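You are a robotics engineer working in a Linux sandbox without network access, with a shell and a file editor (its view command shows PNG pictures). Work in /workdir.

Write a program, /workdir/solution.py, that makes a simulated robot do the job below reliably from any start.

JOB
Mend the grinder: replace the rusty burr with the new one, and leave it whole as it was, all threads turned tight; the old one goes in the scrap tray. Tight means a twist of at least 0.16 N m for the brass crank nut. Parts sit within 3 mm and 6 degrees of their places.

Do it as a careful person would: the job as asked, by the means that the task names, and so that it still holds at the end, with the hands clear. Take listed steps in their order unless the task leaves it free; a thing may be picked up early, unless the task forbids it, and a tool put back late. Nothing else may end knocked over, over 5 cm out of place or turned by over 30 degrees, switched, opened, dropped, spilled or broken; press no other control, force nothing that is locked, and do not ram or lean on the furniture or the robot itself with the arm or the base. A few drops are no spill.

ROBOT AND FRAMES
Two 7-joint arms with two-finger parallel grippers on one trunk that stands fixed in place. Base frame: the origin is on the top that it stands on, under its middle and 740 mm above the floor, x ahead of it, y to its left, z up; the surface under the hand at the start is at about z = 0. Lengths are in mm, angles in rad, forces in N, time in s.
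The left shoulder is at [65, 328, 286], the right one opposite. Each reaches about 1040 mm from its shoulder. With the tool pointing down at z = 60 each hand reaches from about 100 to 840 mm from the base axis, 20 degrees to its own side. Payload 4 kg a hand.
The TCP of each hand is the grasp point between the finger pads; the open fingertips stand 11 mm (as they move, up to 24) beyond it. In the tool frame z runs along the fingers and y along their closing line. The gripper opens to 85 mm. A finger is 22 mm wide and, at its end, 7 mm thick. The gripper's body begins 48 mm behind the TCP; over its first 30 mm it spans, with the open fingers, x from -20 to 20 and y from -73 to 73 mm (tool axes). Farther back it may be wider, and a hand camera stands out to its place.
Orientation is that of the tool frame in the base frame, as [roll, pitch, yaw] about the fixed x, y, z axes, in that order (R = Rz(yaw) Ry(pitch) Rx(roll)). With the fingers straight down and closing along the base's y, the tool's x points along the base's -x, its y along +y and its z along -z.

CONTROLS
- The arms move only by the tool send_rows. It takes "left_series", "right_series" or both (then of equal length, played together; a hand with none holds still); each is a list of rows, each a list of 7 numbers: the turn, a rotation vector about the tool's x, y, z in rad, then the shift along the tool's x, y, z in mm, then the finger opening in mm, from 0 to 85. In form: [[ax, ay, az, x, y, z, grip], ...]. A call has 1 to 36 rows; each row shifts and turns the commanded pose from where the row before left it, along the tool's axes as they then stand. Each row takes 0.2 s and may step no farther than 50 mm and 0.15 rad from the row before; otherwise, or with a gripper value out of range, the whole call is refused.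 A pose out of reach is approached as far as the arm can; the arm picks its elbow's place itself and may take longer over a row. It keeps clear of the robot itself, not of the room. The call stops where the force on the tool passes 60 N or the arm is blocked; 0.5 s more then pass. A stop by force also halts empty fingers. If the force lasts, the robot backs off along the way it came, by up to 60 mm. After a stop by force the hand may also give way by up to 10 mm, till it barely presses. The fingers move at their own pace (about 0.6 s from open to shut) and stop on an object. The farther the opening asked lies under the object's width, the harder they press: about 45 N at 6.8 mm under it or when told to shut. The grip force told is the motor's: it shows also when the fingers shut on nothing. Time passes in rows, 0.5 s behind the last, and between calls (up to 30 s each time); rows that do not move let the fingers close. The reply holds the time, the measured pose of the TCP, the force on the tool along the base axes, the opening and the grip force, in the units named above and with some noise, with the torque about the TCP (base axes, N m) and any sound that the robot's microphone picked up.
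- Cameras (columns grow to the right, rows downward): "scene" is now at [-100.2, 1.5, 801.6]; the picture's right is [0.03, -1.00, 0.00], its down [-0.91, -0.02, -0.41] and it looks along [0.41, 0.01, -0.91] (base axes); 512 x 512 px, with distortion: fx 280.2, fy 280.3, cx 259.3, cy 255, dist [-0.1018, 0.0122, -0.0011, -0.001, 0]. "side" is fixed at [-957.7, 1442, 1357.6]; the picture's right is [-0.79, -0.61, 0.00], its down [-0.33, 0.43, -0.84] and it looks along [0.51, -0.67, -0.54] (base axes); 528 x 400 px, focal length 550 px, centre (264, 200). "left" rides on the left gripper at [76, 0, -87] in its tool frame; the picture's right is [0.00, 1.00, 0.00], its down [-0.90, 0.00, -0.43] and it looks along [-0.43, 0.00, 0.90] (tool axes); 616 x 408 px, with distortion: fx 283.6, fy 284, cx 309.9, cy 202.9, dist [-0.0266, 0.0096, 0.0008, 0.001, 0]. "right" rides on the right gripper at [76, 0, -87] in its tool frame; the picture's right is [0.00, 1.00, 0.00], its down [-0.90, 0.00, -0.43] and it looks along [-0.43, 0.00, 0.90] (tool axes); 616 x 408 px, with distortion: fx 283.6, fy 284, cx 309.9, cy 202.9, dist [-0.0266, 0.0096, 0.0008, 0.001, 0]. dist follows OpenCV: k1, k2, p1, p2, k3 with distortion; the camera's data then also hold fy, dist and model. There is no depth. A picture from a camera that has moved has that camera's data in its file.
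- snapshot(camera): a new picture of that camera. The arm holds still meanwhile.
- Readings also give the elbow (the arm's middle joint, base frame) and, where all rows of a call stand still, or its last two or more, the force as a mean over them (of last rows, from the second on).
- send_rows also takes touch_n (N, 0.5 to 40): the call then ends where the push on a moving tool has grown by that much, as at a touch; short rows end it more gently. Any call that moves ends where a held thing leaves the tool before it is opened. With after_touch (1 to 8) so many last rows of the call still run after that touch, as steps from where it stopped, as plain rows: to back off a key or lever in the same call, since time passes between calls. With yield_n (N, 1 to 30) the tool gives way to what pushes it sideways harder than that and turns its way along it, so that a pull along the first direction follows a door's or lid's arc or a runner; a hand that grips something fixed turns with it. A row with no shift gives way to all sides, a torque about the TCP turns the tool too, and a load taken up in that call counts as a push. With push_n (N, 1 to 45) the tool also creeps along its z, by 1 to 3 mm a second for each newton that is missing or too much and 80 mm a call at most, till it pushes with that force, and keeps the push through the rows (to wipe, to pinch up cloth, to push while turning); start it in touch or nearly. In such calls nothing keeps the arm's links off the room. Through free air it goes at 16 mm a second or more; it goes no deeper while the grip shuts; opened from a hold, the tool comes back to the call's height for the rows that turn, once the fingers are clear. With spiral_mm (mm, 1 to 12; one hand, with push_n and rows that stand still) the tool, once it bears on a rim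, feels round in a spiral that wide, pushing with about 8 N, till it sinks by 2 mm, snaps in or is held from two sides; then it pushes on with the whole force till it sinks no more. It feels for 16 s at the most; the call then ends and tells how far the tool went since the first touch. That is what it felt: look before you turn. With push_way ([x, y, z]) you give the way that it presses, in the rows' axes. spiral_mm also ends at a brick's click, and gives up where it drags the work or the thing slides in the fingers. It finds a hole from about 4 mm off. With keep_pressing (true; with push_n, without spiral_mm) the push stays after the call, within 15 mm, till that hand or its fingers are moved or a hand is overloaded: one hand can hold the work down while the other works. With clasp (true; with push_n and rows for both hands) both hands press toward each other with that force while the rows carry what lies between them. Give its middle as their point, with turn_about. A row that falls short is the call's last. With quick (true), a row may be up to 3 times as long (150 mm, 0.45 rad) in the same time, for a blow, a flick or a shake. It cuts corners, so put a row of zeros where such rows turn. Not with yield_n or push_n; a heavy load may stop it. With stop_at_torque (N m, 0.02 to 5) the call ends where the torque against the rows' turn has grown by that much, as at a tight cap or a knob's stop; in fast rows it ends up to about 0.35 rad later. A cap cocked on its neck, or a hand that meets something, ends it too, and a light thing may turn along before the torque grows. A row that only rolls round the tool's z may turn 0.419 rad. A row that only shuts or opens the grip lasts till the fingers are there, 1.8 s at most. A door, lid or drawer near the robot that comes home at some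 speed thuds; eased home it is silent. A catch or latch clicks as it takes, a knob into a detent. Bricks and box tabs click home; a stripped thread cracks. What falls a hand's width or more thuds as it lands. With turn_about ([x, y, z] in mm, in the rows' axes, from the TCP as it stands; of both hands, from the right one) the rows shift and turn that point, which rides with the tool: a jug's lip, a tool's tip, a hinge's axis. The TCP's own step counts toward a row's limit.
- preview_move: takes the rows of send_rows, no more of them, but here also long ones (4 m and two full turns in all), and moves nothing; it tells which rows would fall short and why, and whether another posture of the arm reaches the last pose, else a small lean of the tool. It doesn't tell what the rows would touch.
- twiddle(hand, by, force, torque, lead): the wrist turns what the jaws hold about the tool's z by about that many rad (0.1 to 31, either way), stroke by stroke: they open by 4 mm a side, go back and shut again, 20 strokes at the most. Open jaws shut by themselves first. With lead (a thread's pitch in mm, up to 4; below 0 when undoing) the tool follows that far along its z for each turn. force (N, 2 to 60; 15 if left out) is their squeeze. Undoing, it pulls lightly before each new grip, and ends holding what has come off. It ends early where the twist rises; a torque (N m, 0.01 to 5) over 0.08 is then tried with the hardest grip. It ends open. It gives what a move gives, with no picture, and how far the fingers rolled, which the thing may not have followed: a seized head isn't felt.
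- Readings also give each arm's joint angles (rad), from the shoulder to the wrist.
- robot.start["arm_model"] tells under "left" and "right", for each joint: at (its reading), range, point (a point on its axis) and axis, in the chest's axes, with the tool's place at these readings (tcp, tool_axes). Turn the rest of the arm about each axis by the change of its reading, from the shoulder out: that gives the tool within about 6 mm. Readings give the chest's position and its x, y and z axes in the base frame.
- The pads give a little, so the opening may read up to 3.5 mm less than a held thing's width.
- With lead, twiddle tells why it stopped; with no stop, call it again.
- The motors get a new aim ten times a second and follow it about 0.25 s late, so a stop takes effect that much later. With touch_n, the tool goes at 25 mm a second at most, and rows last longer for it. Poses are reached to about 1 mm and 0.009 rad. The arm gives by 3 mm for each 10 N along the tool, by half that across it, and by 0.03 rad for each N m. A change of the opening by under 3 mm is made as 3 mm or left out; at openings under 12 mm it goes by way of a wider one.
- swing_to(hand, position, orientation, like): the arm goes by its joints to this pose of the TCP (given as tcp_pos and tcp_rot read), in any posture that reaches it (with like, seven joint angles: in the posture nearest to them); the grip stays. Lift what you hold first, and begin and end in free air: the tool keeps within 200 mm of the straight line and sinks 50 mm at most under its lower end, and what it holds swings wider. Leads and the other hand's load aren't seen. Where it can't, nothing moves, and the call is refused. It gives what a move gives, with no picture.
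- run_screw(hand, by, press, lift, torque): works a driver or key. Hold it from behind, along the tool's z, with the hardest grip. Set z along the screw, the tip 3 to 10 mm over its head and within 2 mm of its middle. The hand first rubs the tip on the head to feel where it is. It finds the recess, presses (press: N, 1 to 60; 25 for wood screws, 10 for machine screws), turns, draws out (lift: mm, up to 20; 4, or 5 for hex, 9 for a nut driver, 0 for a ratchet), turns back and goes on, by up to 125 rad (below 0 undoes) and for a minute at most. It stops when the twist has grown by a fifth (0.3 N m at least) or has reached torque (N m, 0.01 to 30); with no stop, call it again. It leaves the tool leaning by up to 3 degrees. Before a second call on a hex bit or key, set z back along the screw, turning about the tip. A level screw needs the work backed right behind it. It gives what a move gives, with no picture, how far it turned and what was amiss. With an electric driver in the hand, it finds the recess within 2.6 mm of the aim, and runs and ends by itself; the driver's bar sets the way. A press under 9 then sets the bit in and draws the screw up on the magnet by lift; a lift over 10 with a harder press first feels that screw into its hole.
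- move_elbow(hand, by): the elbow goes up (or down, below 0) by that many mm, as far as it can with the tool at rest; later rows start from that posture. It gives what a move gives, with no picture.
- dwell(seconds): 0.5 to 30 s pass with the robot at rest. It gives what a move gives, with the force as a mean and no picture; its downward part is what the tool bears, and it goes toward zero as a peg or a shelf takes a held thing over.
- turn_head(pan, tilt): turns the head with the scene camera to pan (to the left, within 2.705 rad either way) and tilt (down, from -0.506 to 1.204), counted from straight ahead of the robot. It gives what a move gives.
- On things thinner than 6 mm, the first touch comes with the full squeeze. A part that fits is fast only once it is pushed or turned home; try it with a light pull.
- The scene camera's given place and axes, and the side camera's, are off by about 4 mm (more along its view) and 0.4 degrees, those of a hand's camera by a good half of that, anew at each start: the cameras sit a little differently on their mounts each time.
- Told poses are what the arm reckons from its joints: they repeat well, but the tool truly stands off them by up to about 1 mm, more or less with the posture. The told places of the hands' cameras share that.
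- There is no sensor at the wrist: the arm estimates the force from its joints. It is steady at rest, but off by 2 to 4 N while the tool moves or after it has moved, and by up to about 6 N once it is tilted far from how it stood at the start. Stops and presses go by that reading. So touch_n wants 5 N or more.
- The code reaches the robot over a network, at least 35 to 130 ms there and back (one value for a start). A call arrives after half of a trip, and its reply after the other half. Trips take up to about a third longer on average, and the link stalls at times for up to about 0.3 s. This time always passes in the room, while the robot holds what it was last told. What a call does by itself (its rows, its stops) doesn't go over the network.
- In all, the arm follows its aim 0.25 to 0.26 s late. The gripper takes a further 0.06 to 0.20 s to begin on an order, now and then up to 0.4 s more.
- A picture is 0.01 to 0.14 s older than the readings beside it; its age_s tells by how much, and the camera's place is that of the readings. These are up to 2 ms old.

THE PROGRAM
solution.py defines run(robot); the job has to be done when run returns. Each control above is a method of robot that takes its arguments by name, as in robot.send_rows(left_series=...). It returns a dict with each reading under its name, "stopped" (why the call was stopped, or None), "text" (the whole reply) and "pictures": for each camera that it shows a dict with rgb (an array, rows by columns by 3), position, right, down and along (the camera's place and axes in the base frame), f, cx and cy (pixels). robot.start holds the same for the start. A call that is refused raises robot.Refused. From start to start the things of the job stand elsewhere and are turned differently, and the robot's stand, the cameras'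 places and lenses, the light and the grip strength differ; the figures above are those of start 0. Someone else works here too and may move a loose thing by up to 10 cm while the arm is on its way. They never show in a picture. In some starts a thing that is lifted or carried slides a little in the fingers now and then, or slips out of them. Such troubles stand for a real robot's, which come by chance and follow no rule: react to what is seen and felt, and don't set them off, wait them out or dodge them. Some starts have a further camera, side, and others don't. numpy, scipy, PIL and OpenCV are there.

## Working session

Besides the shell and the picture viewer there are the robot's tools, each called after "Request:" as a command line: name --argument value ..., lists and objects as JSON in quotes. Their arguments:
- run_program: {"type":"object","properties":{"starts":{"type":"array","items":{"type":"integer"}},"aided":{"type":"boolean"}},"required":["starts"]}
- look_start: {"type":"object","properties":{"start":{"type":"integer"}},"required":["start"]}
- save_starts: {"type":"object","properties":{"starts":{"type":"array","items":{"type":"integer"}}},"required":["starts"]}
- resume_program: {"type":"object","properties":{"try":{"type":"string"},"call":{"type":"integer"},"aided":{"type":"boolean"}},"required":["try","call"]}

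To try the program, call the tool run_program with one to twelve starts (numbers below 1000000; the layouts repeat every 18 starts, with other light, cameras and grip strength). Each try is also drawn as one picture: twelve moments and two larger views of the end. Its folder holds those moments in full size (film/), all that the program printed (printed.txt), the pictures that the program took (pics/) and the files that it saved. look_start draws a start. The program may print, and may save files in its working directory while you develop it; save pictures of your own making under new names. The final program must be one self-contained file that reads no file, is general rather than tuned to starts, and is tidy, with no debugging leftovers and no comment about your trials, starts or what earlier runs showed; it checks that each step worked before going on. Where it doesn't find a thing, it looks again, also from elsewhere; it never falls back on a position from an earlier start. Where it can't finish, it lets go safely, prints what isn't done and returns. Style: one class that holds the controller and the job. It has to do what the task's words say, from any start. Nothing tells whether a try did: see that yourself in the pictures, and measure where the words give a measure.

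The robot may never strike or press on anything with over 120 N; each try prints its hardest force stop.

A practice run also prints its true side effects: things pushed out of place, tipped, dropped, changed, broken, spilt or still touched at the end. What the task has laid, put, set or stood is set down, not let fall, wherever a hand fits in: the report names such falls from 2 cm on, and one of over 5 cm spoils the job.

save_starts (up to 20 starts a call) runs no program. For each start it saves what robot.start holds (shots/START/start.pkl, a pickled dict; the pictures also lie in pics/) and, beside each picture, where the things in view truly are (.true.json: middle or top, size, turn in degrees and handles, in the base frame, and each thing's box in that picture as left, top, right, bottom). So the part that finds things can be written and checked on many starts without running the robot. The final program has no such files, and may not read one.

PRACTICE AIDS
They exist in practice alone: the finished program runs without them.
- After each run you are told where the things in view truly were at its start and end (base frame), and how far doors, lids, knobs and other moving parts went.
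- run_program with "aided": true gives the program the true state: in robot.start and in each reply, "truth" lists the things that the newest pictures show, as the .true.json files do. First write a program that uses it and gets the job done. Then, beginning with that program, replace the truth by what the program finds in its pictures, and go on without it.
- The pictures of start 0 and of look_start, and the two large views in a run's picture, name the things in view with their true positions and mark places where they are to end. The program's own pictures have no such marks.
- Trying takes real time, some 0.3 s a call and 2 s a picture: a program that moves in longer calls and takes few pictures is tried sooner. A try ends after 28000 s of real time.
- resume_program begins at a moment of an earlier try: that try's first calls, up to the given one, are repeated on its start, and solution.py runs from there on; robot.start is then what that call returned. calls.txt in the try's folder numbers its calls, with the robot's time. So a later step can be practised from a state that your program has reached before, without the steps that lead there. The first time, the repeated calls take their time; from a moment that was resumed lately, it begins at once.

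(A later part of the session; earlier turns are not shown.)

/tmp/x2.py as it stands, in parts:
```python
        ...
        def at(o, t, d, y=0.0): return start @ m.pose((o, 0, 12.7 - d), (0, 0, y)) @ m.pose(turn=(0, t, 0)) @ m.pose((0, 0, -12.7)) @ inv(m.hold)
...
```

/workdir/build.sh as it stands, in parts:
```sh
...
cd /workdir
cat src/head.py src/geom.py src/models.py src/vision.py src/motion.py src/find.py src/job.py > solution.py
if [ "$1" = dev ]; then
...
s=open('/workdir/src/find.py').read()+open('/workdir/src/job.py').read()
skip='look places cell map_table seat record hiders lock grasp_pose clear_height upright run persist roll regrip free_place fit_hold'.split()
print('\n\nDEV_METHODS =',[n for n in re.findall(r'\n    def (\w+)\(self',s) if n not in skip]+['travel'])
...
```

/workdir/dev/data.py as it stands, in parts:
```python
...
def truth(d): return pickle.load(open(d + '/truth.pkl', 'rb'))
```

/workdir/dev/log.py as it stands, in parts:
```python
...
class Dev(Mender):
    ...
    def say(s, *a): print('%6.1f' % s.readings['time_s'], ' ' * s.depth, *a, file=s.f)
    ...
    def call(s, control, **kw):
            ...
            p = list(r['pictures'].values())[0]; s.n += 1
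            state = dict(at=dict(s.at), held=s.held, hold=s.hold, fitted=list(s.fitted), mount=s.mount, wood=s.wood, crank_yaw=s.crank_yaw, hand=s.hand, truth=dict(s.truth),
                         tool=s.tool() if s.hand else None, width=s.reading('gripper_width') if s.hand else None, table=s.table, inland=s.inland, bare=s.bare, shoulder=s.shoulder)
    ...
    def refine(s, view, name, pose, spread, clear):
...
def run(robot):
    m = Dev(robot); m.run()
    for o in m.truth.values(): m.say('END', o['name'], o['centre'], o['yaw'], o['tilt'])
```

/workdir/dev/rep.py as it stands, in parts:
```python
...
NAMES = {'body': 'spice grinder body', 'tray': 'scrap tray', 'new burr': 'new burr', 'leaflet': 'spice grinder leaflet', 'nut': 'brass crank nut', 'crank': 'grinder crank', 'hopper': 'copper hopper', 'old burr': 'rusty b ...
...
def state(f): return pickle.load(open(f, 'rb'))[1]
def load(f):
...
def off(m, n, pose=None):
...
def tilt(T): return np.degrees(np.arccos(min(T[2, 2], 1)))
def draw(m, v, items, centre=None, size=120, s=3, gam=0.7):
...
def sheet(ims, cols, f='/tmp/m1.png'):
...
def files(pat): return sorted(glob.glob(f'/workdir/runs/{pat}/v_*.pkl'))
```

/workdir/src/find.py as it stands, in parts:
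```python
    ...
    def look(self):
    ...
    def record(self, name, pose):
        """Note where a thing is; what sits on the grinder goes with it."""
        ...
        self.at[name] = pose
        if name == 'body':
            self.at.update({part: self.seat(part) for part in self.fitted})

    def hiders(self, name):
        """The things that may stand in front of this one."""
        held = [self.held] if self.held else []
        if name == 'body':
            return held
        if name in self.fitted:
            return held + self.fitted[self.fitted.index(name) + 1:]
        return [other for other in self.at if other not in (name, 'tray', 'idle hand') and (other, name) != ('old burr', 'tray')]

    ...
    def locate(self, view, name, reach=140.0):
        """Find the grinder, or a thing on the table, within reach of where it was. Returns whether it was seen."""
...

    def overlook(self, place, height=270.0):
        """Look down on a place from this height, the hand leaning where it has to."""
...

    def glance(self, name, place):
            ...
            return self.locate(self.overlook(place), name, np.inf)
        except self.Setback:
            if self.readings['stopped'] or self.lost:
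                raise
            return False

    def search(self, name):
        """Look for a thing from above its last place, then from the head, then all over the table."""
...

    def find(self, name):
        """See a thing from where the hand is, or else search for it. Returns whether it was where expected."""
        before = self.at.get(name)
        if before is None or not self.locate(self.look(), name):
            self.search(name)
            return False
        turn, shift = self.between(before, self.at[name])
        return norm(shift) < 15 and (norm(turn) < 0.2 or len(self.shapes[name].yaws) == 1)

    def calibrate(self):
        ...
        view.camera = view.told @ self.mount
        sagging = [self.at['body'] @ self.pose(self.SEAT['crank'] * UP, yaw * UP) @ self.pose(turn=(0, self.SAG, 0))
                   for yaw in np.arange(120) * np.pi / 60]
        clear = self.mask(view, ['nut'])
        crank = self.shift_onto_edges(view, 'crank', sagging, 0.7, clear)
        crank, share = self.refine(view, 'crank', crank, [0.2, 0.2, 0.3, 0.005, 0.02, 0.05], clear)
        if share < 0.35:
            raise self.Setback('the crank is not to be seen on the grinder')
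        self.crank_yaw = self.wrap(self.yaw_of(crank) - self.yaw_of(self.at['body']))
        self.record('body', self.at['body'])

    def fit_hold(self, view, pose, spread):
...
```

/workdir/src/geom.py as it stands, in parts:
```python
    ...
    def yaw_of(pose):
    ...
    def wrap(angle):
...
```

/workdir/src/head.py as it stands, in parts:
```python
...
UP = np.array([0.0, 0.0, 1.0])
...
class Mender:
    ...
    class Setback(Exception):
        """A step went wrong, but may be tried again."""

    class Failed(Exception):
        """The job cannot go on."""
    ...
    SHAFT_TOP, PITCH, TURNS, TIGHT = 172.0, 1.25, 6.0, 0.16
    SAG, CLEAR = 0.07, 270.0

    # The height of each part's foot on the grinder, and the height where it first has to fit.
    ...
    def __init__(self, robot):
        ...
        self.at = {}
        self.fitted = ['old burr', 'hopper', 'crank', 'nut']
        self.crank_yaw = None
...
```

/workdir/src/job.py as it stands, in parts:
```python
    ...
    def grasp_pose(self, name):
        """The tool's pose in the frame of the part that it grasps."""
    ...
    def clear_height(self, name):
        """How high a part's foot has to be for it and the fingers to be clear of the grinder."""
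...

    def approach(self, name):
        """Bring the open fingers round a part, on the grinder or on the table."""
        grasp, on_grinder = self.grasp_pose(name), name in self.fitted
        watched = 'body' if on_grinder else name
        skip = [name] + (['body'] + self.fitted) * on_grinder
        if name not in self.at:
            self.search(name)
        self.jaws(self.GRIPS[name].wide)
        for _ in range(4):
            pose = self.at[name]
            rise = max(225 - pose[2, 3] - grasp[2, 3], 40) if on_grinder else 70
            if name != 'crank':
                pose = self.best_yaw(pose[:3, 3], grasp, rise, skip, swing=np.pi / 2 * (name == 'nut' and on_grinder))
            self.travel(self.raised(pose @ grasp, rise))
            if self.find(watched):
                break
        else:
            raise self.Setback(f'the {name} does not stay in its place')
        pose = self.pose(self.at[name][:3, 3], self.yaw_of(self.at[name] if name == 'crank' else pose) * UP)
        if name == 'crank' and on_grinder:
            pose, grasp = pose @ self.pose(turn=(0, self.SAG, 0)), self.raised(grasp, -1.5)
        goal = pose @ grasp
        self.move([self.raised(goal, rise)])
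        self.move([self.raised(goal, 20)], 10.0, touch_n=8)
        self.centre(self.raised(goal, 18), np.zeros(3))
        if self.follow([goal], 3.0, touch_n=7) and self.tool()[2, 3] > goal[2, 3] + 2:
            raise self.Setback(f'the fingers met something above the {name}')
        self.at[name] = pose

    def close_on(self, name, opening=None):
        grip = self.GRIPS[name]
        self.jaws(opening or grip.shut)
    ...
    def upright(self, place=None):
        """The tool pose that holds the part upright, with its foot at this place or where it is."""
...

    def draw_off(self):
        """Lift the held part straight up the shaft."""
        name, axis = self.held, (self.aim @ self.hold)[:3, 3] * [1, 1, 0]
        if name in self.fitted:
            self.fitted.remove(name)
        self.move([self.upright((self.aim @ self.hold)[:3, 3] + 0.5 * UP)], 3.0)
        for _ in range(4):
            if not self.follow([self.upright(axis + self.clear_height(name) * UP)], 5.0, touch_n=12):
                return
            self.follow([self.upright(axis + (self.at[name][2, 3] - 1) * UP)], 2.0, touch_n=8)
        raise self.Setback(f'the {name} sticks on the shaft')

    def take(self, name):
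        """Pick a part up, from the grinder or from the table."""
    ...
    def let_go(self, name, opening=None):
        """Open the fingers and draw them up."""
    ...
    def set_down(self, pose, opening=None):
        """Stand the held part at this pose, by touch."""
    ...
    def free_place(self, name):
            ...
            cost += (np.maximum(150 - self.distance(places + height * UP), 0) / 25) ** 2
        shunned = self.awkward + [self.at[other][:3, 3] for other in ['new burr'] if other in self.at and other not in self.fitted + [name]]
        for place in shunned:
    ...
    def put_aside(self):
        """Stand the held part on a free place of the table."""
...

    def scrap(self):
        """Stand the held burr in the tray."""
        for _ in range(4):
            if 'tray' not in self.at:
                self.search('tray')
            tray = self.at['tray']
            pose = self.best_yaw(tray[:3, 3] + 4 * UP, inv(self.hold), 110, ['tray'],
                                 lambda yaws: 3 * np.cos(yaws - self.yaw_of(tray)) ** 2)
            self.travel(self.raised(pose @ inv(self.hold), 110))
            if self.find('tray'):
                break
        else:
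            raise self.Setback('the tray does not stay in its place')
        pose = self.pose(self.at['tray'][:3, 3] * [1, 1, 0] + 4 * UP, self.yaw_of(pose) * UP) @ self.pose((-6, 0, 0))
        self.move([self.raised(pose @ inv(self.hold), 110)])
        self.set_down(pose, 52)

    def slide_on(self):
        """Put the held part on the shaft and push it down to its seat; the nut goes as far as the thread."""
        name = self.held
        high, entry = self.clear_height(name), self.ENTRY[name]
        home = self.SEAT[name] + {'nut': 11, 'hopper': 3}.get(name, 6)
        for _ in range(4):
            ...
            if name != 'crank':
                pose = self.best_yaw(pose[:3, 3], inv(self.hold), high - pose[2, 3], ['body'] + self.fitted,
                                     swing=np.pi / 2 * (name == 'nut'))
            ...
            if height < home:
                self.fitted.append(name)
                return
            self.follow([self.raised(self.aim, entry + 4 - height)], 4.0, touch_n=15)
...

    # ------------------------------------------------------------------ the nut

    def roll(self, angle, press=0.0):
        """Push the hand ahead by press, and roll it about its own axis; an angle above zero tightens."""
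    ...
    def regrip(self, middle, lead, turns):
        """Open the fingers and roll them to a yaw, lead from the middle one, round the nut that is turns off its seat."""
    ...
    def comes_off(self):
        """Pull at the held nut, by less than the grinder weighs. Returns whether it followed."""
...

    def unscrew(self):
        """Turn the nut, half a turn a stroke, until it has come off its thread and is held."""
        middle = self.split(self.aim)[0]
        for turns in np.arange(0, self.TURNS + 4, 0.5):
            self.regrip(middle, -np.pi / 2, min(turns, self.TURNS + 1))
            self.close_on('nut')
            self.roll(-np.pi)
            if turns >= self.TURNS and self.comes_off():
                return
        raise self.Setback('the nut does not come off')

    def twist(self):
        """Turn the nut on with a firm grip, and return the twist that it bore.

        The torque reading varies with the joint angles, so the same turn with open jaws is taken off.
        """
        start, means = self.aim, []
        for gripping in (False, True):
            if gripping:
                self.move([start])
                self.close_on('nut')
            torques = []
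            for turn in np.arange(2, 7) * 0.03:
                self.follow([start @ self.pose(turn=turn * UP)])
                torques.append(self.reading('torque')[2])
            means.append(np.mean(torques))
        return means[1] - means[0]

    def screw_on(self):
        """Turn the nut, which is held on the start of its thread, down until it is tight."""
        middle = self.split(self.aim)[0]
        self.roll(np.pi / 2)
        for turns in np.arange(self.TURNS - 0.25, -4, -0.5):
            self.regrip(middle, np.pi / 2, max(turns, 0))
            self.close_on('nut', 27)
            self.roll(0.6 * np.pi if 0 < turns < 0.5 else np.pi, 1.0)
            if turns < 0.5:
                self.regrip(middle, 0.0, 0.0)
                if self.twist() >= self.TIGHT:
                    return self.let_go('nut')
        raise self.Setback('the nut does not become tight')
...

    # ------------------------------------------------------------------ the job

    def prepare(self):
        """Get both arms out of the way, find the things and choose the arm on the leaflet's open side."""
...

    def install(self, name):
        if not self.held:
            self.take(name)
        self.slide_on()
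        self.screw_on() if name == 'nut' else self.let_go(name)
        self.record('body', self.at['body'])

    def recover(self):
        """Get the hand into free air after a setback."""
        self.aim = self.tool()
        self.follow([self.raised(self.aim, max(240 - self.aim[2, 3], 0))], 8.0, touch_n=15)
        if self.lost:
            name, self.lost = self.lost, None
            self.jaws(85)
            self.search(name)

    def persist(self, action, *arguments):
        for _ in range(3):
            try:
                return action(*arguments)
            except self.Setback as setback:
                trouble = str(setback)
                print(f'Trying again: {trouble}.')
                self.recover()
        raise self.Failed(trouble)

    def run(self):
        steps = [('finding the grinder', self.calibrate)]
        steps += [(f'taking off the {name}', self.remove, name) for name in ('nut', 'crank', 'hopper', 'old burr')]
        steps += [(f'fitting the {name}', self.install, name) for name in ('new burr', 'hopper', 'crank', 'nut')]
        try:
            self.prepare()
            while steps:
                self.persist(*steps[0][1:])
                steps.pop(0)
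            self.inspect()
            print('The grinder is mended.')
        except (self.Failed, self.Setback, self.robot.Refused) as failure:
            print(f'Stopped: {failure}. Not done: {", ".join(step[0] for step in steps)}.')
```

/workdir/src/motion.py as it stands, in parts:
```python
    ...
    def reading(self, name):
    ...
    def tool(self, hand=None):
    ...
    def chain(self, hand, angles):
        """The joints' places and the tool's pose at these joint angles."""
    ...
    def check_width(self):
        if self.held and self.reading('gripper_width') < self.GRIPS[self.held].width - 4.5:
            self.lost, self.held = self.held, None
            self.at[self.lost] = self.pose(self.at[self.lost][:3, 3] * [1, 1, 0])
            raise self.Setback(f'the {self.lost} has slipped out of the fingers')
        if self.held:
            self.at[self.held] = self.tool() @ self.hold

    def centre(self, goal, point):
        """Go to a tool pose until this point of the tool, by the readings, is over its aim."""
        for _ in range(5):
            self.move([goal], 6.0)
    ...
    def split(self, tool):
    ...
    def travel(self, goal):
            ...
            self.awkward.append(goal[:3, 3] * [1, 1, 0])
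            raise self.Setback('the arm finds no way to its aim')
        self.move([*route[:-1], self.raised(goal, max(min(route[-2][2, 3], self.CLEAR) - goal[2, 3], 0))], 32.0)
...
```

```bash
cd /workdir && grep -n -B12 -A3 'RAISED Setback' runs/028_start4/log.txt | cut -c1-250 | head -40; grep -A3 -e 'RELEASED' -e ^down -e ^push -e ^tilt runs/028_start14/exp.txt | sed -n 1,16p | cut -c1-130; grep -h '!! SLID' runs/02[5-8]*/log.txt | cut -c1-150
```

```text
145- 158.6     #85 send_ro 9 [ 536.4 -208.   189.4] w 38.1 F [ 1.1 -0.2  1.6] q [ 1.   0.9  1.4  1.6 -0.9  1.5 -0.7] ez 540  
146- 159.3     #86 send_ro 1 [ 536.3 -207.1  191. ] w 38.1 F [ 0.7 -1.7  1.7] q [ 1.   0.9  1.4  1.6 -0.9  1.5 -0.7] ez 541  
147- 159.3     > close_on nut
148- 160.3      #87 send_ro 1 [ 536.3 -207.1  190.9] w 28.7 F [ 0.5 -1.8  1.7] q [ 1.   0.9  1.4  1.6 -0.9  1.5 -0.7] ez 541  
149- 163.7     #88 send_ro 9 [ 537.1 -208.8  191.4] w 28.7 F [-4.  -3.2  1.4] q [-0.3  0.8 -1.   1.5  0.7  1.3  1.1] ez 595 est-true [ 0.1  0.5 -1. ] tilt 0 
150- 163.7     > comes_off
151- 165.0      #89 send_ro 3 [ 536.8 -207.6  196.4] w 28.7 F [ 0.8 -2.   1.3] q [-0.3  0.8 -1.   1.5  0.7  1.3  1.1] ez 596 est-true [-0.3  0.7 -1. ] tilt 0 
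152- 165.0      = True
153- 165.0    > draw_off
154- 165.8     #90 send_ro 1 [ 536.7 -207.6  196.3] w 28.7 F [ 1.9 -2.7  2. ] q [-0.3  0.8 -1.   1.5  0.7  1.3  1.1] ez 596 est-true [-0.4  0.7 -1.1] tilt 0 
155- 167.0     !! SLID nut [-0.4  0.1 17.3] -> [-2.3  0.  41.3] true [537.0, -209.0, 173.0] -158.0 0
156- 167.0     #91 send_ro 6 12 [ 536.2 -206.8  214.3] w 19.6 F [1.2 0.  0.1] q [-0.3  0.7 -1.   1.5  0.6  1.3  1.2] ez 602 est-true [-0.9  2.5 22.9] tilt 0 stopped in row 5 (right hand): the held thing left the tool; the commanded pose is now the me
157: 167.0     !! RAISED Setback the nut has slipped out of the fingers
158- 167.0  > recover
159- 168.6   #92 send_ro 4 15 [ 536.  -207.2  239.9] w 19.6 F [1.1 0.5 1.8] q [-0.3  0.7 -1.   1.4  0.6  1.4  1.2] ez 609  
160- 169.9   #93 send_ro 1 [ 536.1 -207.2  239.9] w 85.0 F [1.  0.5 1.8] q [-0.3  0.7 -1.   1.4  0.6  1.4  1.2] ez 609  
down [257.3  42.1 168.8] w 13.3 F [-2.9 -1.   0.8] crank [262, 33, 164] y-65 t2
push [257.3  42.1 168.7] w 13.3 F [-4.4  0.3  1. ] crank [262, 33, 164] y-65 t2
tilt [257.2  41.  167.4] w 13.3 F [-5.6  1.9  6.7] crank [262, 32, 162] y-65 t4
RELEASED (2.0, 0.035, 3, 0) [257.3  41.1 167.4] w 34.1 F [ 0.2  0.2 -0.6] crank [262, 31, 161] y-64 t6
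   seen 12 [-0.1 -0.2  0. ] [0.1 4.  0.7] 0.84 crank [262, 31, 161] y-64 t6 | body [245, 66, 86] y-65 t0
down [257.4  41.7 168.2] w 13.3 F [-1.4  0.7 -1.4] crank [262, 32, 164] y-65 t2
push [257.5  41.4 167.9] w 13.3 F [-4.3  1.3 -0.8] crank [262, 32, 164] y-65 t2
tilt [257.1  40.8 166.4] w 13.3 F [-6.6  0.1  6.8] crank [261, 31, 162] y-65 t4
wiggle [257.   40.7 166.3] w 12.7 F [-6.3  3.2  9.5] crank [261, 31, 162] y-65 t4
RELEASED (2.0, 0.03, 4, 2) [257.1  40.8 166.4] w 34.1 F [0.2 0.9 0.5] crank [262, 31, 161] y-65 t6
   seen 13 [-0.1 -0.1  0. ] [0.  3.9 0.3] 0.88 crank [262, 31, 161] y-65 t6 | body [245, 66, 86] y-65 t0
down [257.6  41.6 168.3] w 13.3 F [-1.1 -0.2 -0.6] crank [262, 32, 164] y-65 t3
push [257.7  41.7 168.3] w 13.3 F [-2.7 -2.3 -0.7] crank [262, 32, 164] y-65 t2
tilt [257.5  40.9 166.9] w 13.3 F [-4.5 -1.4  8.3] crank [262, 32, 162] y-64 t4
RELEASED (0.0, 0.02, 5, 0) [257.6  41.  166.9] w 34.1 F [-0.5 -0.1 -0.9] crank [262, 31, 161] y-64 t6
   seen 14 [-0.1 -0.2  0. ] [-0.   3.9  1.4] 0.88 crank [262, 31, 161] y-64 t6 | body [245, 66, 86] y-65 t0
 328.8     !! SLID nut [-0.4 -0.3 17.6] -> [ -3.7  -0.4 189.4] true [509.0, -207.0, 8.0] 104.0 0
 184.0      !! SLID nut [ 1.5 -0.5 17.1] -> [-2.5 -0.3 22.4] true [245.0, 65.0, 173.0] 105.0 1
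 167.0     !! SLID nut [-0.4  0.1 17.3] -> [-2.3  0.  41.3] true [537.0, -209.0, 173.0] -158.0 0
```

```bash
cd /workdir && cat dev/rep.py; for r in runs/0{19,20,21,22,25,26,28}_*; do echo -n "$r:$(ls $r/v_* 2>/dev/null | wc -l) "; done; du -sh runs; df -h . | tail -1
```

```text
import sys, pickle, glob; sys.path.insert(0, '/workdir')
import numpy as np, cv2
src = ''.join(open(f'/workdir/src/{n}.py').read() for n in ('head', 'geom', 'models', 'vision', 'motion', 'find', 'job'))
exec(src)
np.set_printoptions(precision=1, suppress=True, linewidth=200)
NAMES = {'body': 'spice grinder body', 'tray': 'scrap tray', 'new burr': 'new burr', 'leaflet': 'spice grinder leaflet', 'nut': 'brass crank nut', 'crank': 'grinder crank', 'hopper': 'copper hopper', 'old burr': 'rusty burr'}
MID = {'body': (0, 0, 86), 'tray': (0, 0, 11), 'new burr': (0, 0, 11), 'old burr': (0, 0, 11), 'leaflet': (0, 0, 133), 'nut': (0, 0, 7.5), 'crank': (36, 0, 20), 'hopper': (0, 0, 33)}
class R: pass
_starts = {}
def state(f): return pickle.load(open(f, 'rb'))[1]
def load(f):
    p, st = pickle.load(open(f, 'rb')); p['rgb'] = cv2.imdecode(p['rgb'], 1)
    lay = int(f.split('start')[1].split('/')[0]) % 18
    if lay not in _starts: _starts[lay] = pickle.load(open(f'/workdir/shots/{lay}/start.pkl', 'rb'))
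    r = R(); r.start = _starts[lay]; m = Mender(r)
    for k, v in st.items():
        if k not in ('tool', 'width'): setattr(m, k, v)
    hand = p['rgb'].shape[1] != 512
    v = m.develop(p, st['tool'], st['width']) if hand else m.develop(p); v.rgb = p['rgb']; m.aim = st['tool']
    return m, v
def off(m, n, pose=None):
    t = m.truth.get(NAMES[n]); pose = m.at[n] if pose is None else pose
    return m.apply(pose, MID[n]) - t['centre'] if t else np.full(3, np.nan)
def tilt(T): return np.degrees(np.arccos(min(T[2, 2], 1)))
def draw(m, v, items, centre=None, size=120, s=3, gam=0.7):
    im = ((v.rgb[:, :, ::-1] / 255.) ** gam * 255).astype(np.uint8); im = cv2.resize(im, None, fx=s, fy=s, interpolation=cv2.INTER_CUBIC)
    for n, T in items:
        P, N = m.outline(v, n, T, v.clear)
        for q in m.project(v, m.apply(T, P)): cv2.circle(im, tuple(np.rint((q + .5) * s - .5).astype(int)), 1, (0, 255, 0), -1)
    if centre is not None:
        c = m.project(v, np.array(centre, float)); im = cv2.getRectSubPix(im, (size * s, size * s), tuple((c * s).tolist()))
    return im[::-1, ::-1].copy()
def sheet(ims, cols, f='/tmp/m1.png'):
    ims = list(ims)
    while len(ims) % cols: ims.append(ims[0] * 0)
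    cv2.imwrite(f, np.vstack([np.hstack(ims[i:i + cols]) for i in range(0, len(ims), cols)]))
def files(pat): return sorted(glob.glob(f'/workdir/runs/{pat}/v_*.pkl'))
runs/019_start0:4 runs/019_start1:1 runs/019_start10:1 runs/019_start15:1 runs/020_start0:22 runs/020_start1:35 runs/020_start10:31 runs/020_start15:16 runs/021_start15:0 runs/022_start0:38 runs/022_start11:7 runs/022_start14:34 runs/022_start15:7 runs/022_start2:7 runs/022_start3:7 runs/022_start4:7 runs/022_start5:7 runs/022_start6:7 runs/022_start7:7 runs/022_start8:7 runs/022_start9:7 runs/025_start0:7 runs/025_start10:7 runs/025_start12:7 runs/025_start14:7 runs/025_start15:7 runs/025_start2:7 runs/025_start3:7 runs/025_start5:7 runs/025_start7:28 runs/025_start9:7 runs/026_start0:24 runs/026_start10:24 runs/026_start12:27 runs/026_start15:29 runs/026_start2:24 runs/026_start3:24 runs/026_start9:24 runs/028_start11:22 runs/028_start13:22 runs/028_start14:22 runs/028_start16:22 runs/028_start4:24 runs/028_start6:22 runs/028_start8:22 1.3G	runs
/dev/vda        252G  2.7G   79G   4% /
```

```bash
cd /workdir && python3 - <<'E'
def sub(p, *pairs):
    s=open(p).read()
    for a,b in pairs:
        assert s.count(a)==1,(p,a,s.count(a))
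        s=s.replace(a,b)
    open(p,'w').write(s)
sub('src/head.py',("self.fitted = ['old burr', 'hopper', 'crank', 'nut']","self.fitted = {name: self.pose(self.SEAT[name] * UP) for name in ('old burr', 'hopper', 'crank', 'nut')}"))
sub('src/motion.py',("""            self.lost, self.held = self.held, None
""","""            self.lost, self.held = self.held, None
            self.fitted.pop(self.lost, None)
"""))
sub('src/find.py',
("self.at.update({part: self.seat(part) for part in self.fitted})","self.at.update({part: pose @ place for part, place in self.fitted.items()})"),
("""        held = [self.held] if self.held else []
        if name == 'body':
            return held
        if name in self.fitted:
            return held + self.fitted[self.fitted.index(name) + 1:]
""","""        if name == 'body':
            return [self.held] if self.held else []
"""),
("""        sagging = [self.at['body'] @ self.pose(self.SEAT['crank'] * UP, yaw * UP) @ self.pose(turn=(0, self.SAG, 0))
                   for yaw in np.arange(120) * np.pi / 60]
        clear = self.mask(view, ['nut'])
        crank = self.shift_onto_edges(view, 'crank', sagging, 0.7, clear)
        crank, share = self.refine(view, 'crank', crank, [0.2, 0.2, 0.3, 0.005, 0.02, 0.05], clear)
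        if share < 0.35:
            raise self.Setback('the crank is not to be seen on the grinder')
        self.crank_yaw = self.wrap(self.yaw_of(crank) - self.yaw_of(self.at['body']))
        self.record('body', self.at['body'])
""","""        if not self.on_shaft(view, 'crank'):
            raise self.Setback('the crank is not to be seen on the grinder')
        self.crank_yaw = self.yaw_of(self.fitted['crank'])
"""),
("""    def overlook(self""","""    def on_shaft(self, view, name):
        \"\"\"Find a part on the shaft, at its seat or above it. Returns whether it was seen.\"\"\"
        clear = self.mask(view, [part for part in self.fitted if self.SEAT[part] > self.SEAT[name] + 20 or part == 'nut' != name])
        seat = self.at['body'] @ self.pose(self.SEAT[name] * UP)
        if name == 'crank':
            poses = [seat @ self.pose(turn=yaw * UP) @ self.pose(turn=(0, self.SAG, 0)) for yaw in np.arange(120) * np.pi / 60]
            spread = [0.5, 0.5, 0.3, 0.01, 0.05, 0.05]
        else:
            poses, spread = [self.raised(seat, height) for height in np.arange(0, 15, 1.5)], [0.5, 0.5, 2, 0.01, 0.01, 1e-4]
        pose, share = self.refine(view, name, self.shift_onto_edges(view, name, poses, 0.7, clear), spread, clear)
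        self.dbg = share, self.likeness(view, name, pose[None, :3, 3], self.yaw_of(pose), clear, first=1)[0], pose
        if share > 0.5:
            self.at[name], self.fitted[name] = pose, inv(self.at['body']) @ pose
        return share > 0.5

    def overlook(self"""))
E
sed -i 's/fitted=list(s.fitted)/fitted=dict(s.fitted)/' dev/log.py
python3 - <<'E'
s=open('/workdir/dev/rep.py').read()
s=s.replace("    hand = p['rgb']","    if isinstance(m.fitted, list): m.fitted = {n: np.linalg.inv(m.at['body']) @ m.at[n] if n in m.at else m.pose(m.SEAT[n] * UP) for n in m.fitted}\n    hand = p['rgb']")
open('/workdir/dev/rep.py','w').write(s)
E
cat > /tmp/t1.py <<'E'
exec(open('/workdir/dev/rep.py').read())
for f in files('020_start1')+files('022_start0')+files('022_start14')+files('020_start10')+files('028_start4')+files('026_start12')[-3:]+files('026_start15')[-3:]:
    st=state(f)
    if st['tool'] is None or st['held'] or st['crank_yaw'] is None: continue
    if norm((st['tool']-st['at']['body'])[:2,3])>70: continue
    m,v=load(f)
    if v.tool is None: continue
    ok=m.locate(v,'body'); out=[]
    order=['old burr','new burr','hopper','crank','nut']
    base=dict(m.fitted); top=list(base)[-1] if base else None
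    cands=[top] if top else []
    nxt={None:['old burr','new burr'],'old burr':['hopper'],'new burr':['hopper'],'hopper':['crank'],'crank':['nut'],'nut':[]}[top]
    for n in cands+nxt:
        m.fitted=dict(base); m.record('body',m.at['body']); m.on_shaft(v,n); sh,lk,T=m.dbg
        rel=inv(m.seat(n))@T
        out.append('%s%s sh %.2f lk %.2f %s t%.1f'%('+' if n==top else '-',n,sh,lk,rel[:3,3],tilt(rel)))
    print(f[14:-4],ok,int(v.tool[2,3]),' | '.join(out))
E
python3 /tmp/t1.py
```

```text
020_start1/v_007 True 224 +nut sh 0.88 lk 1.00 [0.  0.1 0.5] t0.1
020_start1/v_010 True 224 +crank sh 0.82 lk 0.89 [ 0.  -0.1  0. ] t2.7 | -nut sh 0.30 lk 0.00 [-0.  -0.6  0.3] t0.1
020_start1/v_013 True 223 +hopper sh 0.80 lk 0.72 [-0.   0.   0.3] t0.1 | -crank sh 0.15 lk 0.41 [ 0.5 -0.8  0. ] t4.0
020_start1/v_016 True 224 +old burr sh 0.98 lk 1.00 [0.1 0.1 5.8] t0.1 | -hopper sh 0.33 lk 1.00 [ 0.1  0.5 -1.1] t0.2
022_start0/v_007 True 224 +nut sh 0.88 lk 1.00 [-0.1 -0.4  1.3] t0.1
022_start0/v_010 True 224 +crank sh 0.89 lk 0.91 [ 0.3 -0.2 -0. ] t2.5 | -nut sh 0.26 lk 0.00 [-0.1 -0.   0.1] t0.0
022_start0/v_013 True 225 +hopper sh 0.84 lk 0.66 [ 0.  -0.1  0.2] t0.1 | -crank sh 0.20 lk 0.15 [ 0.3 -0.9  0. ] t4.2
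022_start0/v_016 True 225 +old burr sh 0.96 lk 1.00 [ 0.  -0.3  4.4] t0.1 | -hopper sh 0.47 lk 1.00 [ 0.1 -0.1 -0.5] t0.2
022_start0/v_038 True 234 +nut sh 0.92 lk 1.00 [-0.1 -0.5  1.3] t0.1
022_start14/v_007 True 224 +nut sh 0.90 lk 1.00 [0.1 0.  0.5] t0.0
022_start14/v_010 True 225 +crank sh 0.86 lk 0.94 [-0.1 -0.1 -0. ] t2.6 | -nut sh 0.26 lk 0.00 [-0.5  0.9  4.6] t0.1
022_start14/v_013 True 225 +hopper sh 0.87 lk 0.74 [ 0.1 -0.1  0.3] t0.2 | -crank sh 0.22 lk 0.25 [ 0.4 -0.8 -0. ] t4.7
022_start14/v_016 True 225 +old burr sh 0.91 lk 1.00 [-0.1 -0.4  4. ] t0.0 | -hopper sh 0.59 lk 1.00 [ 0.4  0.6 -0.8] t0.2
020_start10/v_007 True 224 +nut sh 0.91 lk 1.00 [0.  0.2 0.6] t0.1
020_start10/v_010 True 224 +crank sh 0.86 lk 0.88 [ 0.4  0.2 -0. ] t3.0 | -nut sh 0.26 lk 0.00 [0.6 0.8 0.2] t0.0
020_start10/v_013 True 224 +hopper sh 0.83 lk 0.72 [0.  0.1 0.4] t0.1 | -crank sh 0.15 lk 0.30 [0.7 0.  0. ] t2.9
020_start10/v_016 True 223 +old burr sh 0.91 lk 1.00 [0.  0.2 3.5] t0.1 | -hopper sh 0.60 lk 1.00 [-0.1 -0.1 -1.4] t0.2
020_start10/v_029 True 100 -old burr sh 0.80 lk 0.00 [-0.2 -0.   2.3] t0.1 | -new burr sh 0.80 lk 0.68 [-0.2 -0.   2.3] t0.1
020_start10/v_030 True 270 -old burr sh 0.83 lk 0.00 [0.4 0.4 5.2] t0.1 | -new burr sh 0.83 lk 1.00 [0.4 0.4 5.2] t0.1
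028_start4/v_007 True 225 +nut sh 0.91 lk 1.00 [ 0.  -0.1  0.3] t0.1
028_start4/v_008 True 270 +crank sh 0.60 lk 0.03 [ 0.8  0.2 -0. ] t4.5 | -nut sh 0.92 lk 1.00 [-0.   0.   7.9] t0.0
028_start4/v_013 True 270 +crank sh 0.60 lk 0.13 [0.9 0.2 0. ] t4.1 | -nut sh 0.77 lk 1.00 [0.1 0.1 8.1] t0.1
026_start12/v_027 True 234 +nut sh 0.91 lk 1.00 [-0.   0.1  0.6] t0.1
026_start15/v_029 True 235 +nut sh 0.92 lk 1.00 [0.  0.  0.6] t0.0
```

```bash
cd /workdir && cat > /tmp/t2.py <<'E'
exec(open('/workdir/dev/rep.py').read())
ims=[]
for f,n in (('runs/020_start1/v_016.pkl','old burr'),('runs/020_start10/v_030.pkl','new burr')):
    m,v=load('/workdir/'+f); m.locate(v,'body'); print(off(m,'body'),m.truth[NAMES[n]]['centre'],m.truth[NAMES['body']]['centre']); m.on_shaft(v,n)
    c=m.seat(n)[:3,3]+[0,0,10]
    ims+=[draw(m,v,[],c,110,4),draw(m,v,[(n,m.seat(n))],c,110,4),draw(m,v,[(n,m.dbg[2])],c,110,4)]
sheet(ims,3)
E
python3 /tmp/t2.py
```

```text
[ 1.2 -0.7 -0.2] [476.0, -102.0, 86.0] [476.0, -102.0, 86.0]
[-0.3 -1.  -0.6] [694.0, -185.0, 86.0] [694.0, -185.0, 86.0]
```

View /tmp/m1.png

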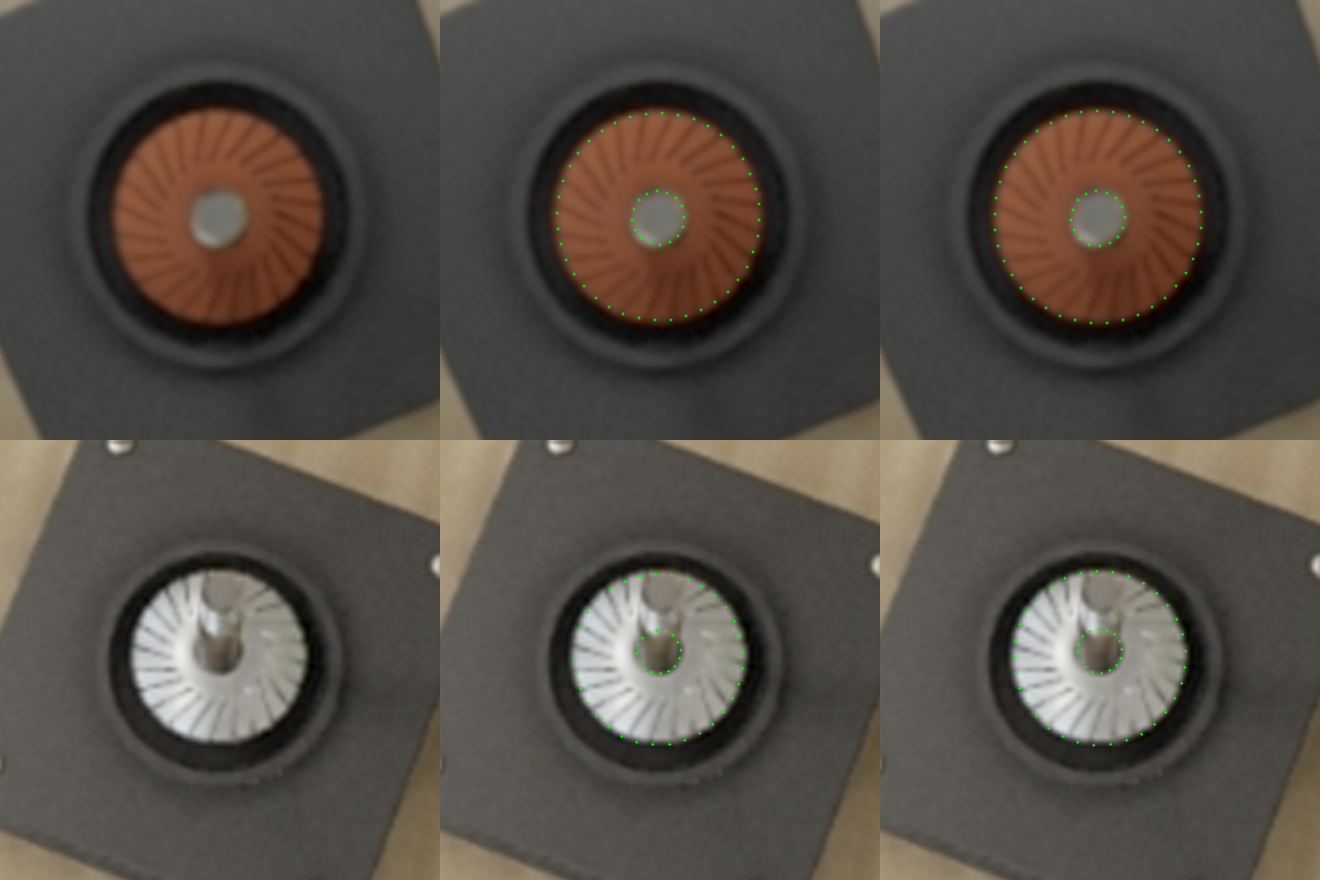

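```bash
cd /workdir && python3 - <<'E'
s=open('src/find.py').read()
a=s.index("    def on_shaft(self"); b=s.index("    def overlook(self")
s=s[:a]+'''    def on_shaft(self, view, name):
        """Find a part on the shaft, at its seat or above it. Returns whether it was seen."""
        clear = self.mask(view, ['nut'] if 'nut' in self.fitted and name != 'nut' else [])
        seat = self.at['body'] @ self.pose(self.SEAT[name] * UP)
        if name == 'crank':
            poses = [seat @ self.pose(turn=yaw * UP) @ self.pose(turn=(0, 0.07, 0)) for yaw in np.arange(120) * np.pi / 60]
            spread = [0.5, 0.5, 0.3, 0.01, 0.05, 0.05]
        elif name in ('nut', 'hopper'):
            poses, spread = [self.raised(seat, height) for height in np.arange(0, 15, 1.5)], [0.5, 0.5, 2, 0.01, 0.01, 1e-4]
        else:
            poses, spread = [seat], [0.5, 0.5, 0.2, 1e-4, 1e-4, 1e-4]
        pose, share = self.refine(view, name, self.shift_onto_edges(view, name, poses, 0.7, clear), spread, clear)
        colour = self.likeness(view, name, pose[None, :3, 3], self.yaw_of(pose), clear, first=1)[0]
        if share < (0.68 if name == 'hopper' else 0.5) or colour < 0.3 and share < 0.7:
            return False
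        pose[:2, 3] = seat[:2, 3]
        self.at[name], self.fitted[name] = pose, inv(self.at['body']) @ pose
        return True

'''+s[b:]
s=s.replace('''    def find(self, name):
        """See a thing from where the hand is, or else search for it. Returns whether it was where expected."""
        before = self.at.get(name)
        if before is None or not self.locate(self.look(), name):
            self.search(name)
            return False
        turn, shift = self.between(before, self.at[name])
        return norm(shift) < 15 and (norm(turn) < 0.2 or len(self.shapes[name].yaws) == 1)
''','''    def find(self, name, leeway=15.0):
        """See a thing from where the hand is, or else search for it. Returns whether it was where expected."""
        before, view = self.at[name], self.look()
        watched = 'body' if name in self.fitted else name
        if not self.locate(view, watched):
            self.search(watched)
            return False
        if name in self.fitted and not self.on_shaft(view, name):
            self.lose(name, 'is not on the shaft')
        turn, shift = self.between(before, self.at[name])
        return norm(shift) < leeway and (norm(turn) < 0.2 or len(self.shapes[name].yaws) == 1)

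    def lose(self, name, how):
        """Note that a part has to be looked for, below its last place."""
        self.lost, self.held = name, None
        self.fitted.pop(name, None)
        self.at[name] = self.pose(self.at[name][:3, 3] * [1, 1, 0])
        raise self.Setback(f'the {name} {how}')

    def seek(self, name):
        """Look for a lost part, first on the shaft if it was lost near the grinder."""
        if norm(self.at[name][:2, 3] - self.at['body'][:2, 3]) < 60:
            view = self.overlook(self.at['body'][:3, 3], 235)
            if self.locate(view, 'body') and self.on_shaft(view, name):
                return
        self.search(name)
''')
s=s.replace('''        except self.Setback:
            if self.readings['stopped'] or self.lost:
                raise
            return False
''','''        except self.NoWay:
            return False
''')
open('src/find.py','w').write(s)

s=open('src/motion.py').read()
s=s.replace('''            self.lost, self.held = self.held, None
            self.fitted.pop(self.lost, None)
            self.at[self.lost] = self.pose(self.at[self.lost][:3, 3] * [1, 1, 0])
            raise self.Setback(f'the {self.lost} has slipped out of the fingers')
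        if self.held:
            self.at[self.held] = self.tool() @ self.hold
''','''            self.at[self.held] = self.tool() @ self.hold
            self.lose(self.held, 'has slipped out of the fingers')
        if self.held:
            self.at[self.held] = self.tool() @ self.hold
''').replace('''        if self.held and self.reading('gripper_width') < self.GRIPS[self.held].width - 4.5:
            self.at[self.held] = self.tool() @ self.hold
            self.lose(self.held, 'has slipped out of the fingers')
        if self.held:
            self.at[self.held] = self.tool() @ self.hold
''','''        if self.held:
            self.at[self.held] = self.tool() @ self.hold
            if self.reading('gripper_width') < self.GRIPS[self.held].width - 4.5:
                self.lose(self.held, 'has slipped out of the fingers')
''')
s=s.replace("raise self.Setback('the arm finds no way to its aim')","raise self.NoWay('the arm finds no way to its aim')")
open('src/motion.py','w').write(s)
s=open('src/head.py').read()
s=s.replace('''    class Failed(Exception):''','''    class NoWay(Setback):
        """The arm cannot get to a pose, and has not moved."""

    class Failed(Exception):''').replace("    SAG, CLEAR = 0.07, 270.0\n","    CLEAR = 270.0\n")
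open('src/head.py','w').write(s)

s=open('src/job.py').read()
def between(a,b,new):
    global s
    i=s.index(a); j=s.index(b) if b else len(s)
    s=s[:i]+new+s[j:]
between("    def approach(self","    def close_on(self",'''    def approach(self, name):
        """Bring the open fingers round a part, on the grinder or on the table."""
        grasp, on_grinder = self.grasp_pose(name), name in self.fitted
        skip = [name] + ['body', *self.fitted] * on_grinder
        if name == 'crank' and on_grinder:
            grasp = self.raised(grasp, -1.5)
        if name not in self.at:
            self.search(name)
        self.jaws(self.GRIPS[name].wide)
        for _ in range(5):
            pose = self.at[name]
            rise = max(225 - pose[2, 3] - grasp[2, 3], 40) if on_grinder else 70
            if name != 'crank':
                pose = self.best_yaw(pose[:3, 3], grasp, rise, skip, swing=np.pi / 2 * (name == 'nut' and on_grinder))
            self.travel(self.raised(pose @ grasp, rise))
            if not self.find(name):
                continue
            pose = self.at[name] if name == 'crank' else self.pose(self.at[name][:3, 3], self.yaw_of(pose) * UP)
            self.move([self.raised(pose @ grasp, rise)])
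            self.move([self.raised(pose @ grasp, 20)], 10.0, touch_n=8)
            self.centre(self.raised(pose @ grasp, 18), np.zeros(3))
            if on_grinder or self.find(name, 2.5):
                break
        else:
            raise self.Setback(f'the {name} does not stay in its place')
        goal = pose @ grasp
        if self.follow([goal], 3.0, touch_n=7) and self.tool()[2, 3] > goal[2, 3] + 2:
            raise self.Setback(f'the fingers met something above the {name}')
        self.at[name] = pose

''')
between("    def draw_off(self","    def take(self",'''    def draw_off(self):
        """Lift the held part straight up the shaft."""
        name, start = self.held, (self.aim @ self.hold)[:3, 3]
        self.move([self.upright(start + 0.5 * UP)], 3.0)
        for _ in range(4):
            if not self.follow([self.upright([*start[:2], self.clear_height(name)])], 5.0, touch_n=12):
                del self.fitted[name]
                return
            self.follow([self.upright([*start[:2], self.at[name][2, 3] - 1])], 2.0, touch_n=8)
        self.follow([self.upright(start)], 3.0, touch_n=8)
        raise self.Setback(f'the {name} sticks on the shaft')

''')
between("    def scrap(self","    def slide_on(self",'''    def scrap(self):
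        """Stand the held burr in the tray."""
        if 'tray' not in self.at:
            self.search('tray')
        for _ in range(5):
            tray = self.at['tray']
            pose = self.best_yaw(tray[:3, 3] + 4 * UP, inv(self.hold), 110, ['tray'],
                                 lambda yaws: 3 * np.cos(yaws - self.yaw_of(tray)) ** 2)
            self.travel(self.raised(pose @ inv(self.hold), 110))
            if self.find('tray'):
                pose = self.pose([*self.at['tray'][:2, 3], 4], self.yaw_of(pose) * UP) @ self.pose((-6, 0, 0))
                self.move([self.raised(pose @ inv(self.hold), rise) for rise in (110, 50)], 10.0, touch_n=10)
                if self.find('tray', 5.0):
                    break
        else:
            raise self.Setback('the tray does not stay in its place')
        self.set_down(pose, 52)
        self.find('old burr')
        if (np.abs(self.between(self.at['tray'], self.at['old burr'])[1][:2]) > [46, 31]).any():
            raise self.Setback('the old burr is not in the tray')

''')
s=s.replace("['body'] + self.fitted,","['body', *self.fitted],")
s=s.replace("""                self.fitted.append(name)
""","""                self.fitted[name] = inv(self.at['body']) @ self.seat(name)
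""")
s=s.replace("other not in self.fitted + [name]","other not in [*self.fitted, name]")
s=s.replace("    # ------------------------------------------------------------------ the nut\n",'''    def settle_crank(self):
        """Let go of the crank with its hub caught on the shaft's shoulder, where it sags least."""
        for tilt in (0.03, 0.03, 0.015, 0.0, 0.015):
            if not self.held:
                self.approach('crank')
                self.close_on('crank')
                level = self.seat('crank') @ inv(self.hold)
                self.move([self.raised(level, 2), self.raised(level, 11)], 3.0)
                self.follow([self.raised(level, -5)], 3.0, touch_n=6)
            top = self.pose(12.7 * UP)
            start, hand = self.aim @ self.hold @ top, inv(self.hold @ top)
            for motion in ([(0, 0, 0)], [(4, tilt, 0)], [(4, tilt, yaw) for yaw in (0.05, -0.05, 0.03, 0)], [(1, tilt + 0.015, 0)]):
                self.move([start @ self.pose((2, 0, -press), (0, nod, yaw)) @ hand for press, nod, yaw in motion], 1.0)
            self.let_go('crank')
            self.find('crank')
            turn = self.between(self.seat('crank'), self.at['crank'])[0]
            if turn[1] < 0.054 and abs(turn[2]) < 0.04:
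                return

    # ------------------------------------------------------------------ the nut
''')
between("    def unscrew(self","    # ------------------------------------------------------------------ the job",'''    def unscrew(self):
        """Turn the nut, half a turn a stroke, until it has come off its thread and is held."""
        middle = self.split(self.aim)[0]
        loose = (self.at['nut'][2, 3] - self.seat('nut')[2, 3]) / self.PITCH
        for turns in np.arange(np.clip(np.floor(loose - 1), 0, self.TURNS), self.TURNS + 4, 0.5):
            self.regrip(middle, -np.pi / 2, min(turns, self.TURNS + 0.5))
            self.close_on('nut')
            self.roll(-np.pi)
            if turns >= self.TURNS and self.comes_off():
                return
        raise self.Setback('the nut does not come off')

    def twist(self):
        """Turn the nut on by one of its flats, with a firm grip. Returns the highest twist that it bore.

        The torque reading varies with the joint angles, so that of the same turn with open jaws is taken off.
        """
        start, torques = self.aim, np.zeros((2, 9))
        for gripping in (0, 1):
            if gripping:
                self.move([start])
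                self.close_on('nut')
            for step in range(9):
                self.move([start @ self.pose(turn=0.065 * (step + 1) * UP)])
                torques[gripping, step] = self.reading('torque')[2]
        return np.convolve(torques[1] - torques[0], [0.5, 0.5], 'valid').max()

    def screw_on(self):
        """Turn the nut, which is held on the start of its thread, down until it is tight."""
        middle = self.split(self.aim)[0]
        self.roll(np.pi / 2)
        for turns in np.arange(self.TURNS - 0.25, -4, -0.5):
            self.regrip(middle, np.pi / 2, max(turns, 0))
            self.close_on('nut', 27)
            self.roll(np.pi / 2 if 0 < turns < 0.5 else np.pi, 1.0)
            if turns < 0.5:
                self.regrip(middle, 0.0, 0.0)
                if self.twist() >= self.TIGHT + 0.06:
                    return self.let_go('nut')
        raise self.Setback('the nut does not become tight')

''')
between("    def install(self",None,'''    def install(self, name):
        if not self.held:
            self.take(name)
        self.slide_on()
        if name == 'crank':
            return self.settle_crank()
        if name == 'nut':
            self.screw_on()
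        else:
            self.let_go(name)
        self.find(name)
        turn, shift = self.between(self.seat(name), self.at[name])
        if shift[2] > 2.6 or norm(turn[:2]) > 0.07:
            raise self.Setback(f'the {name} is not down on its seat')

    def recover(self):
        """Get the hand into free air after a setback, and find what was lost."""
        self.aim = self.tool()
        if self.held in self.fitted:
            self.let_go(self.held)
        if not self.held:
            self.jaws(min(self.reading('gripper_width') + 12, 85))
        self.follow([self.raised(self.aim, max(240 - self.aim[2, 3], 0))], 8.0, touch_n=15)
        if self.lost:
            self.jaws(85)
            self.seek(self.lost)
            self.lost = None

    def persist(self, action, *arguments):
        for attempt in range(7):
            try:
                if attempt:
                    self.recover()
                return action(*arguments)
            except self.Setback as setback:
                trouble = str(setback)
                print(f'Setback: {trouble}.')
        raise self.Failed(trouble)

    def withdraw(self):
        """Set down what is still held, and take the hand out of the way."""
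        self.lost = None
        self.recover()
        if self.held:
            self.put_aside()
        self.travel(self.chain(self.hand, self.REST)[1])

    def run(self):
        steps = [('finding the grinder', self.calibrate)]
        steps += [(f'taking off the {name}', self.remove, name) for name in ('nut', 'crank', 'hopper', 'old burr')]
        steps += [(f'fitting the {name}', self.install, name) for name in ('new burr', 'hopper', 'crank', 'nut')]
        try:
            self.prepare()
            while steps:
                self.persist(*steps[0][1:])
                steps.pop(0)
            print('The grinder is mended.')
        except (self.Failed, self.robot.Refused) as failure:
            print(f'Stopped: {failure}. Not done: {", ".join(step[0] for step in steps)}.')
        try:
            if self.hand:
                self.persist(self.withdraw)
        except (self.Failed, self.robot.Refused) as failure:
            print(f'The hand stays where it is: {failure}.')
''')
open('src/job.py','w').write(s)
s=open('dev/log.py').read()
s=s.replace("""    m = Dev(robot); m.run()
""","""    m = Dev(robot)
    try: m.run()
    except Exception as e: print('EXC', repr(e)); m.say('!! EXC', traceback.format_exc())
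""")
open('dev/log.py','w').write(s)
E
sed -i "s/persist roll regrip/persist lose roll regrip/" build.sh; ./build.sh dev && grep -n 'SAG\|fitted\.\(append\|remove\|index\)\|+ self.fitted' solution.py; cat > dev/sum.sh <<'E'
#!/bin/bash
# usage: sum.sh run
for d in /workdir/runs/$1_*; do echo "== $(basename $d) $(tail -n 1 $d/log.txt | cut -c1-7)s $(tr '\n' ' ' < $d/printed.txt | cut -c1-400)"
grep -e '!! SLID' -e '!! EXC' -e 'unreachable' $d/log.txt | sed 's/  */ /g' | cut -c1-150 | head -n 8
grep END $d/log.txt | grep -v leaflet | sed -e 's/.*END //' -e 's/\.0//g' -e 's/spice grinder //' -e 's/grinder //' -e 's/copper //' -e 's/brass crank //' -e 's/scrap //' | tr '\n' ';'; echo; done
E
chmod +x dev/sum.sh
```

```text
(no output)
```

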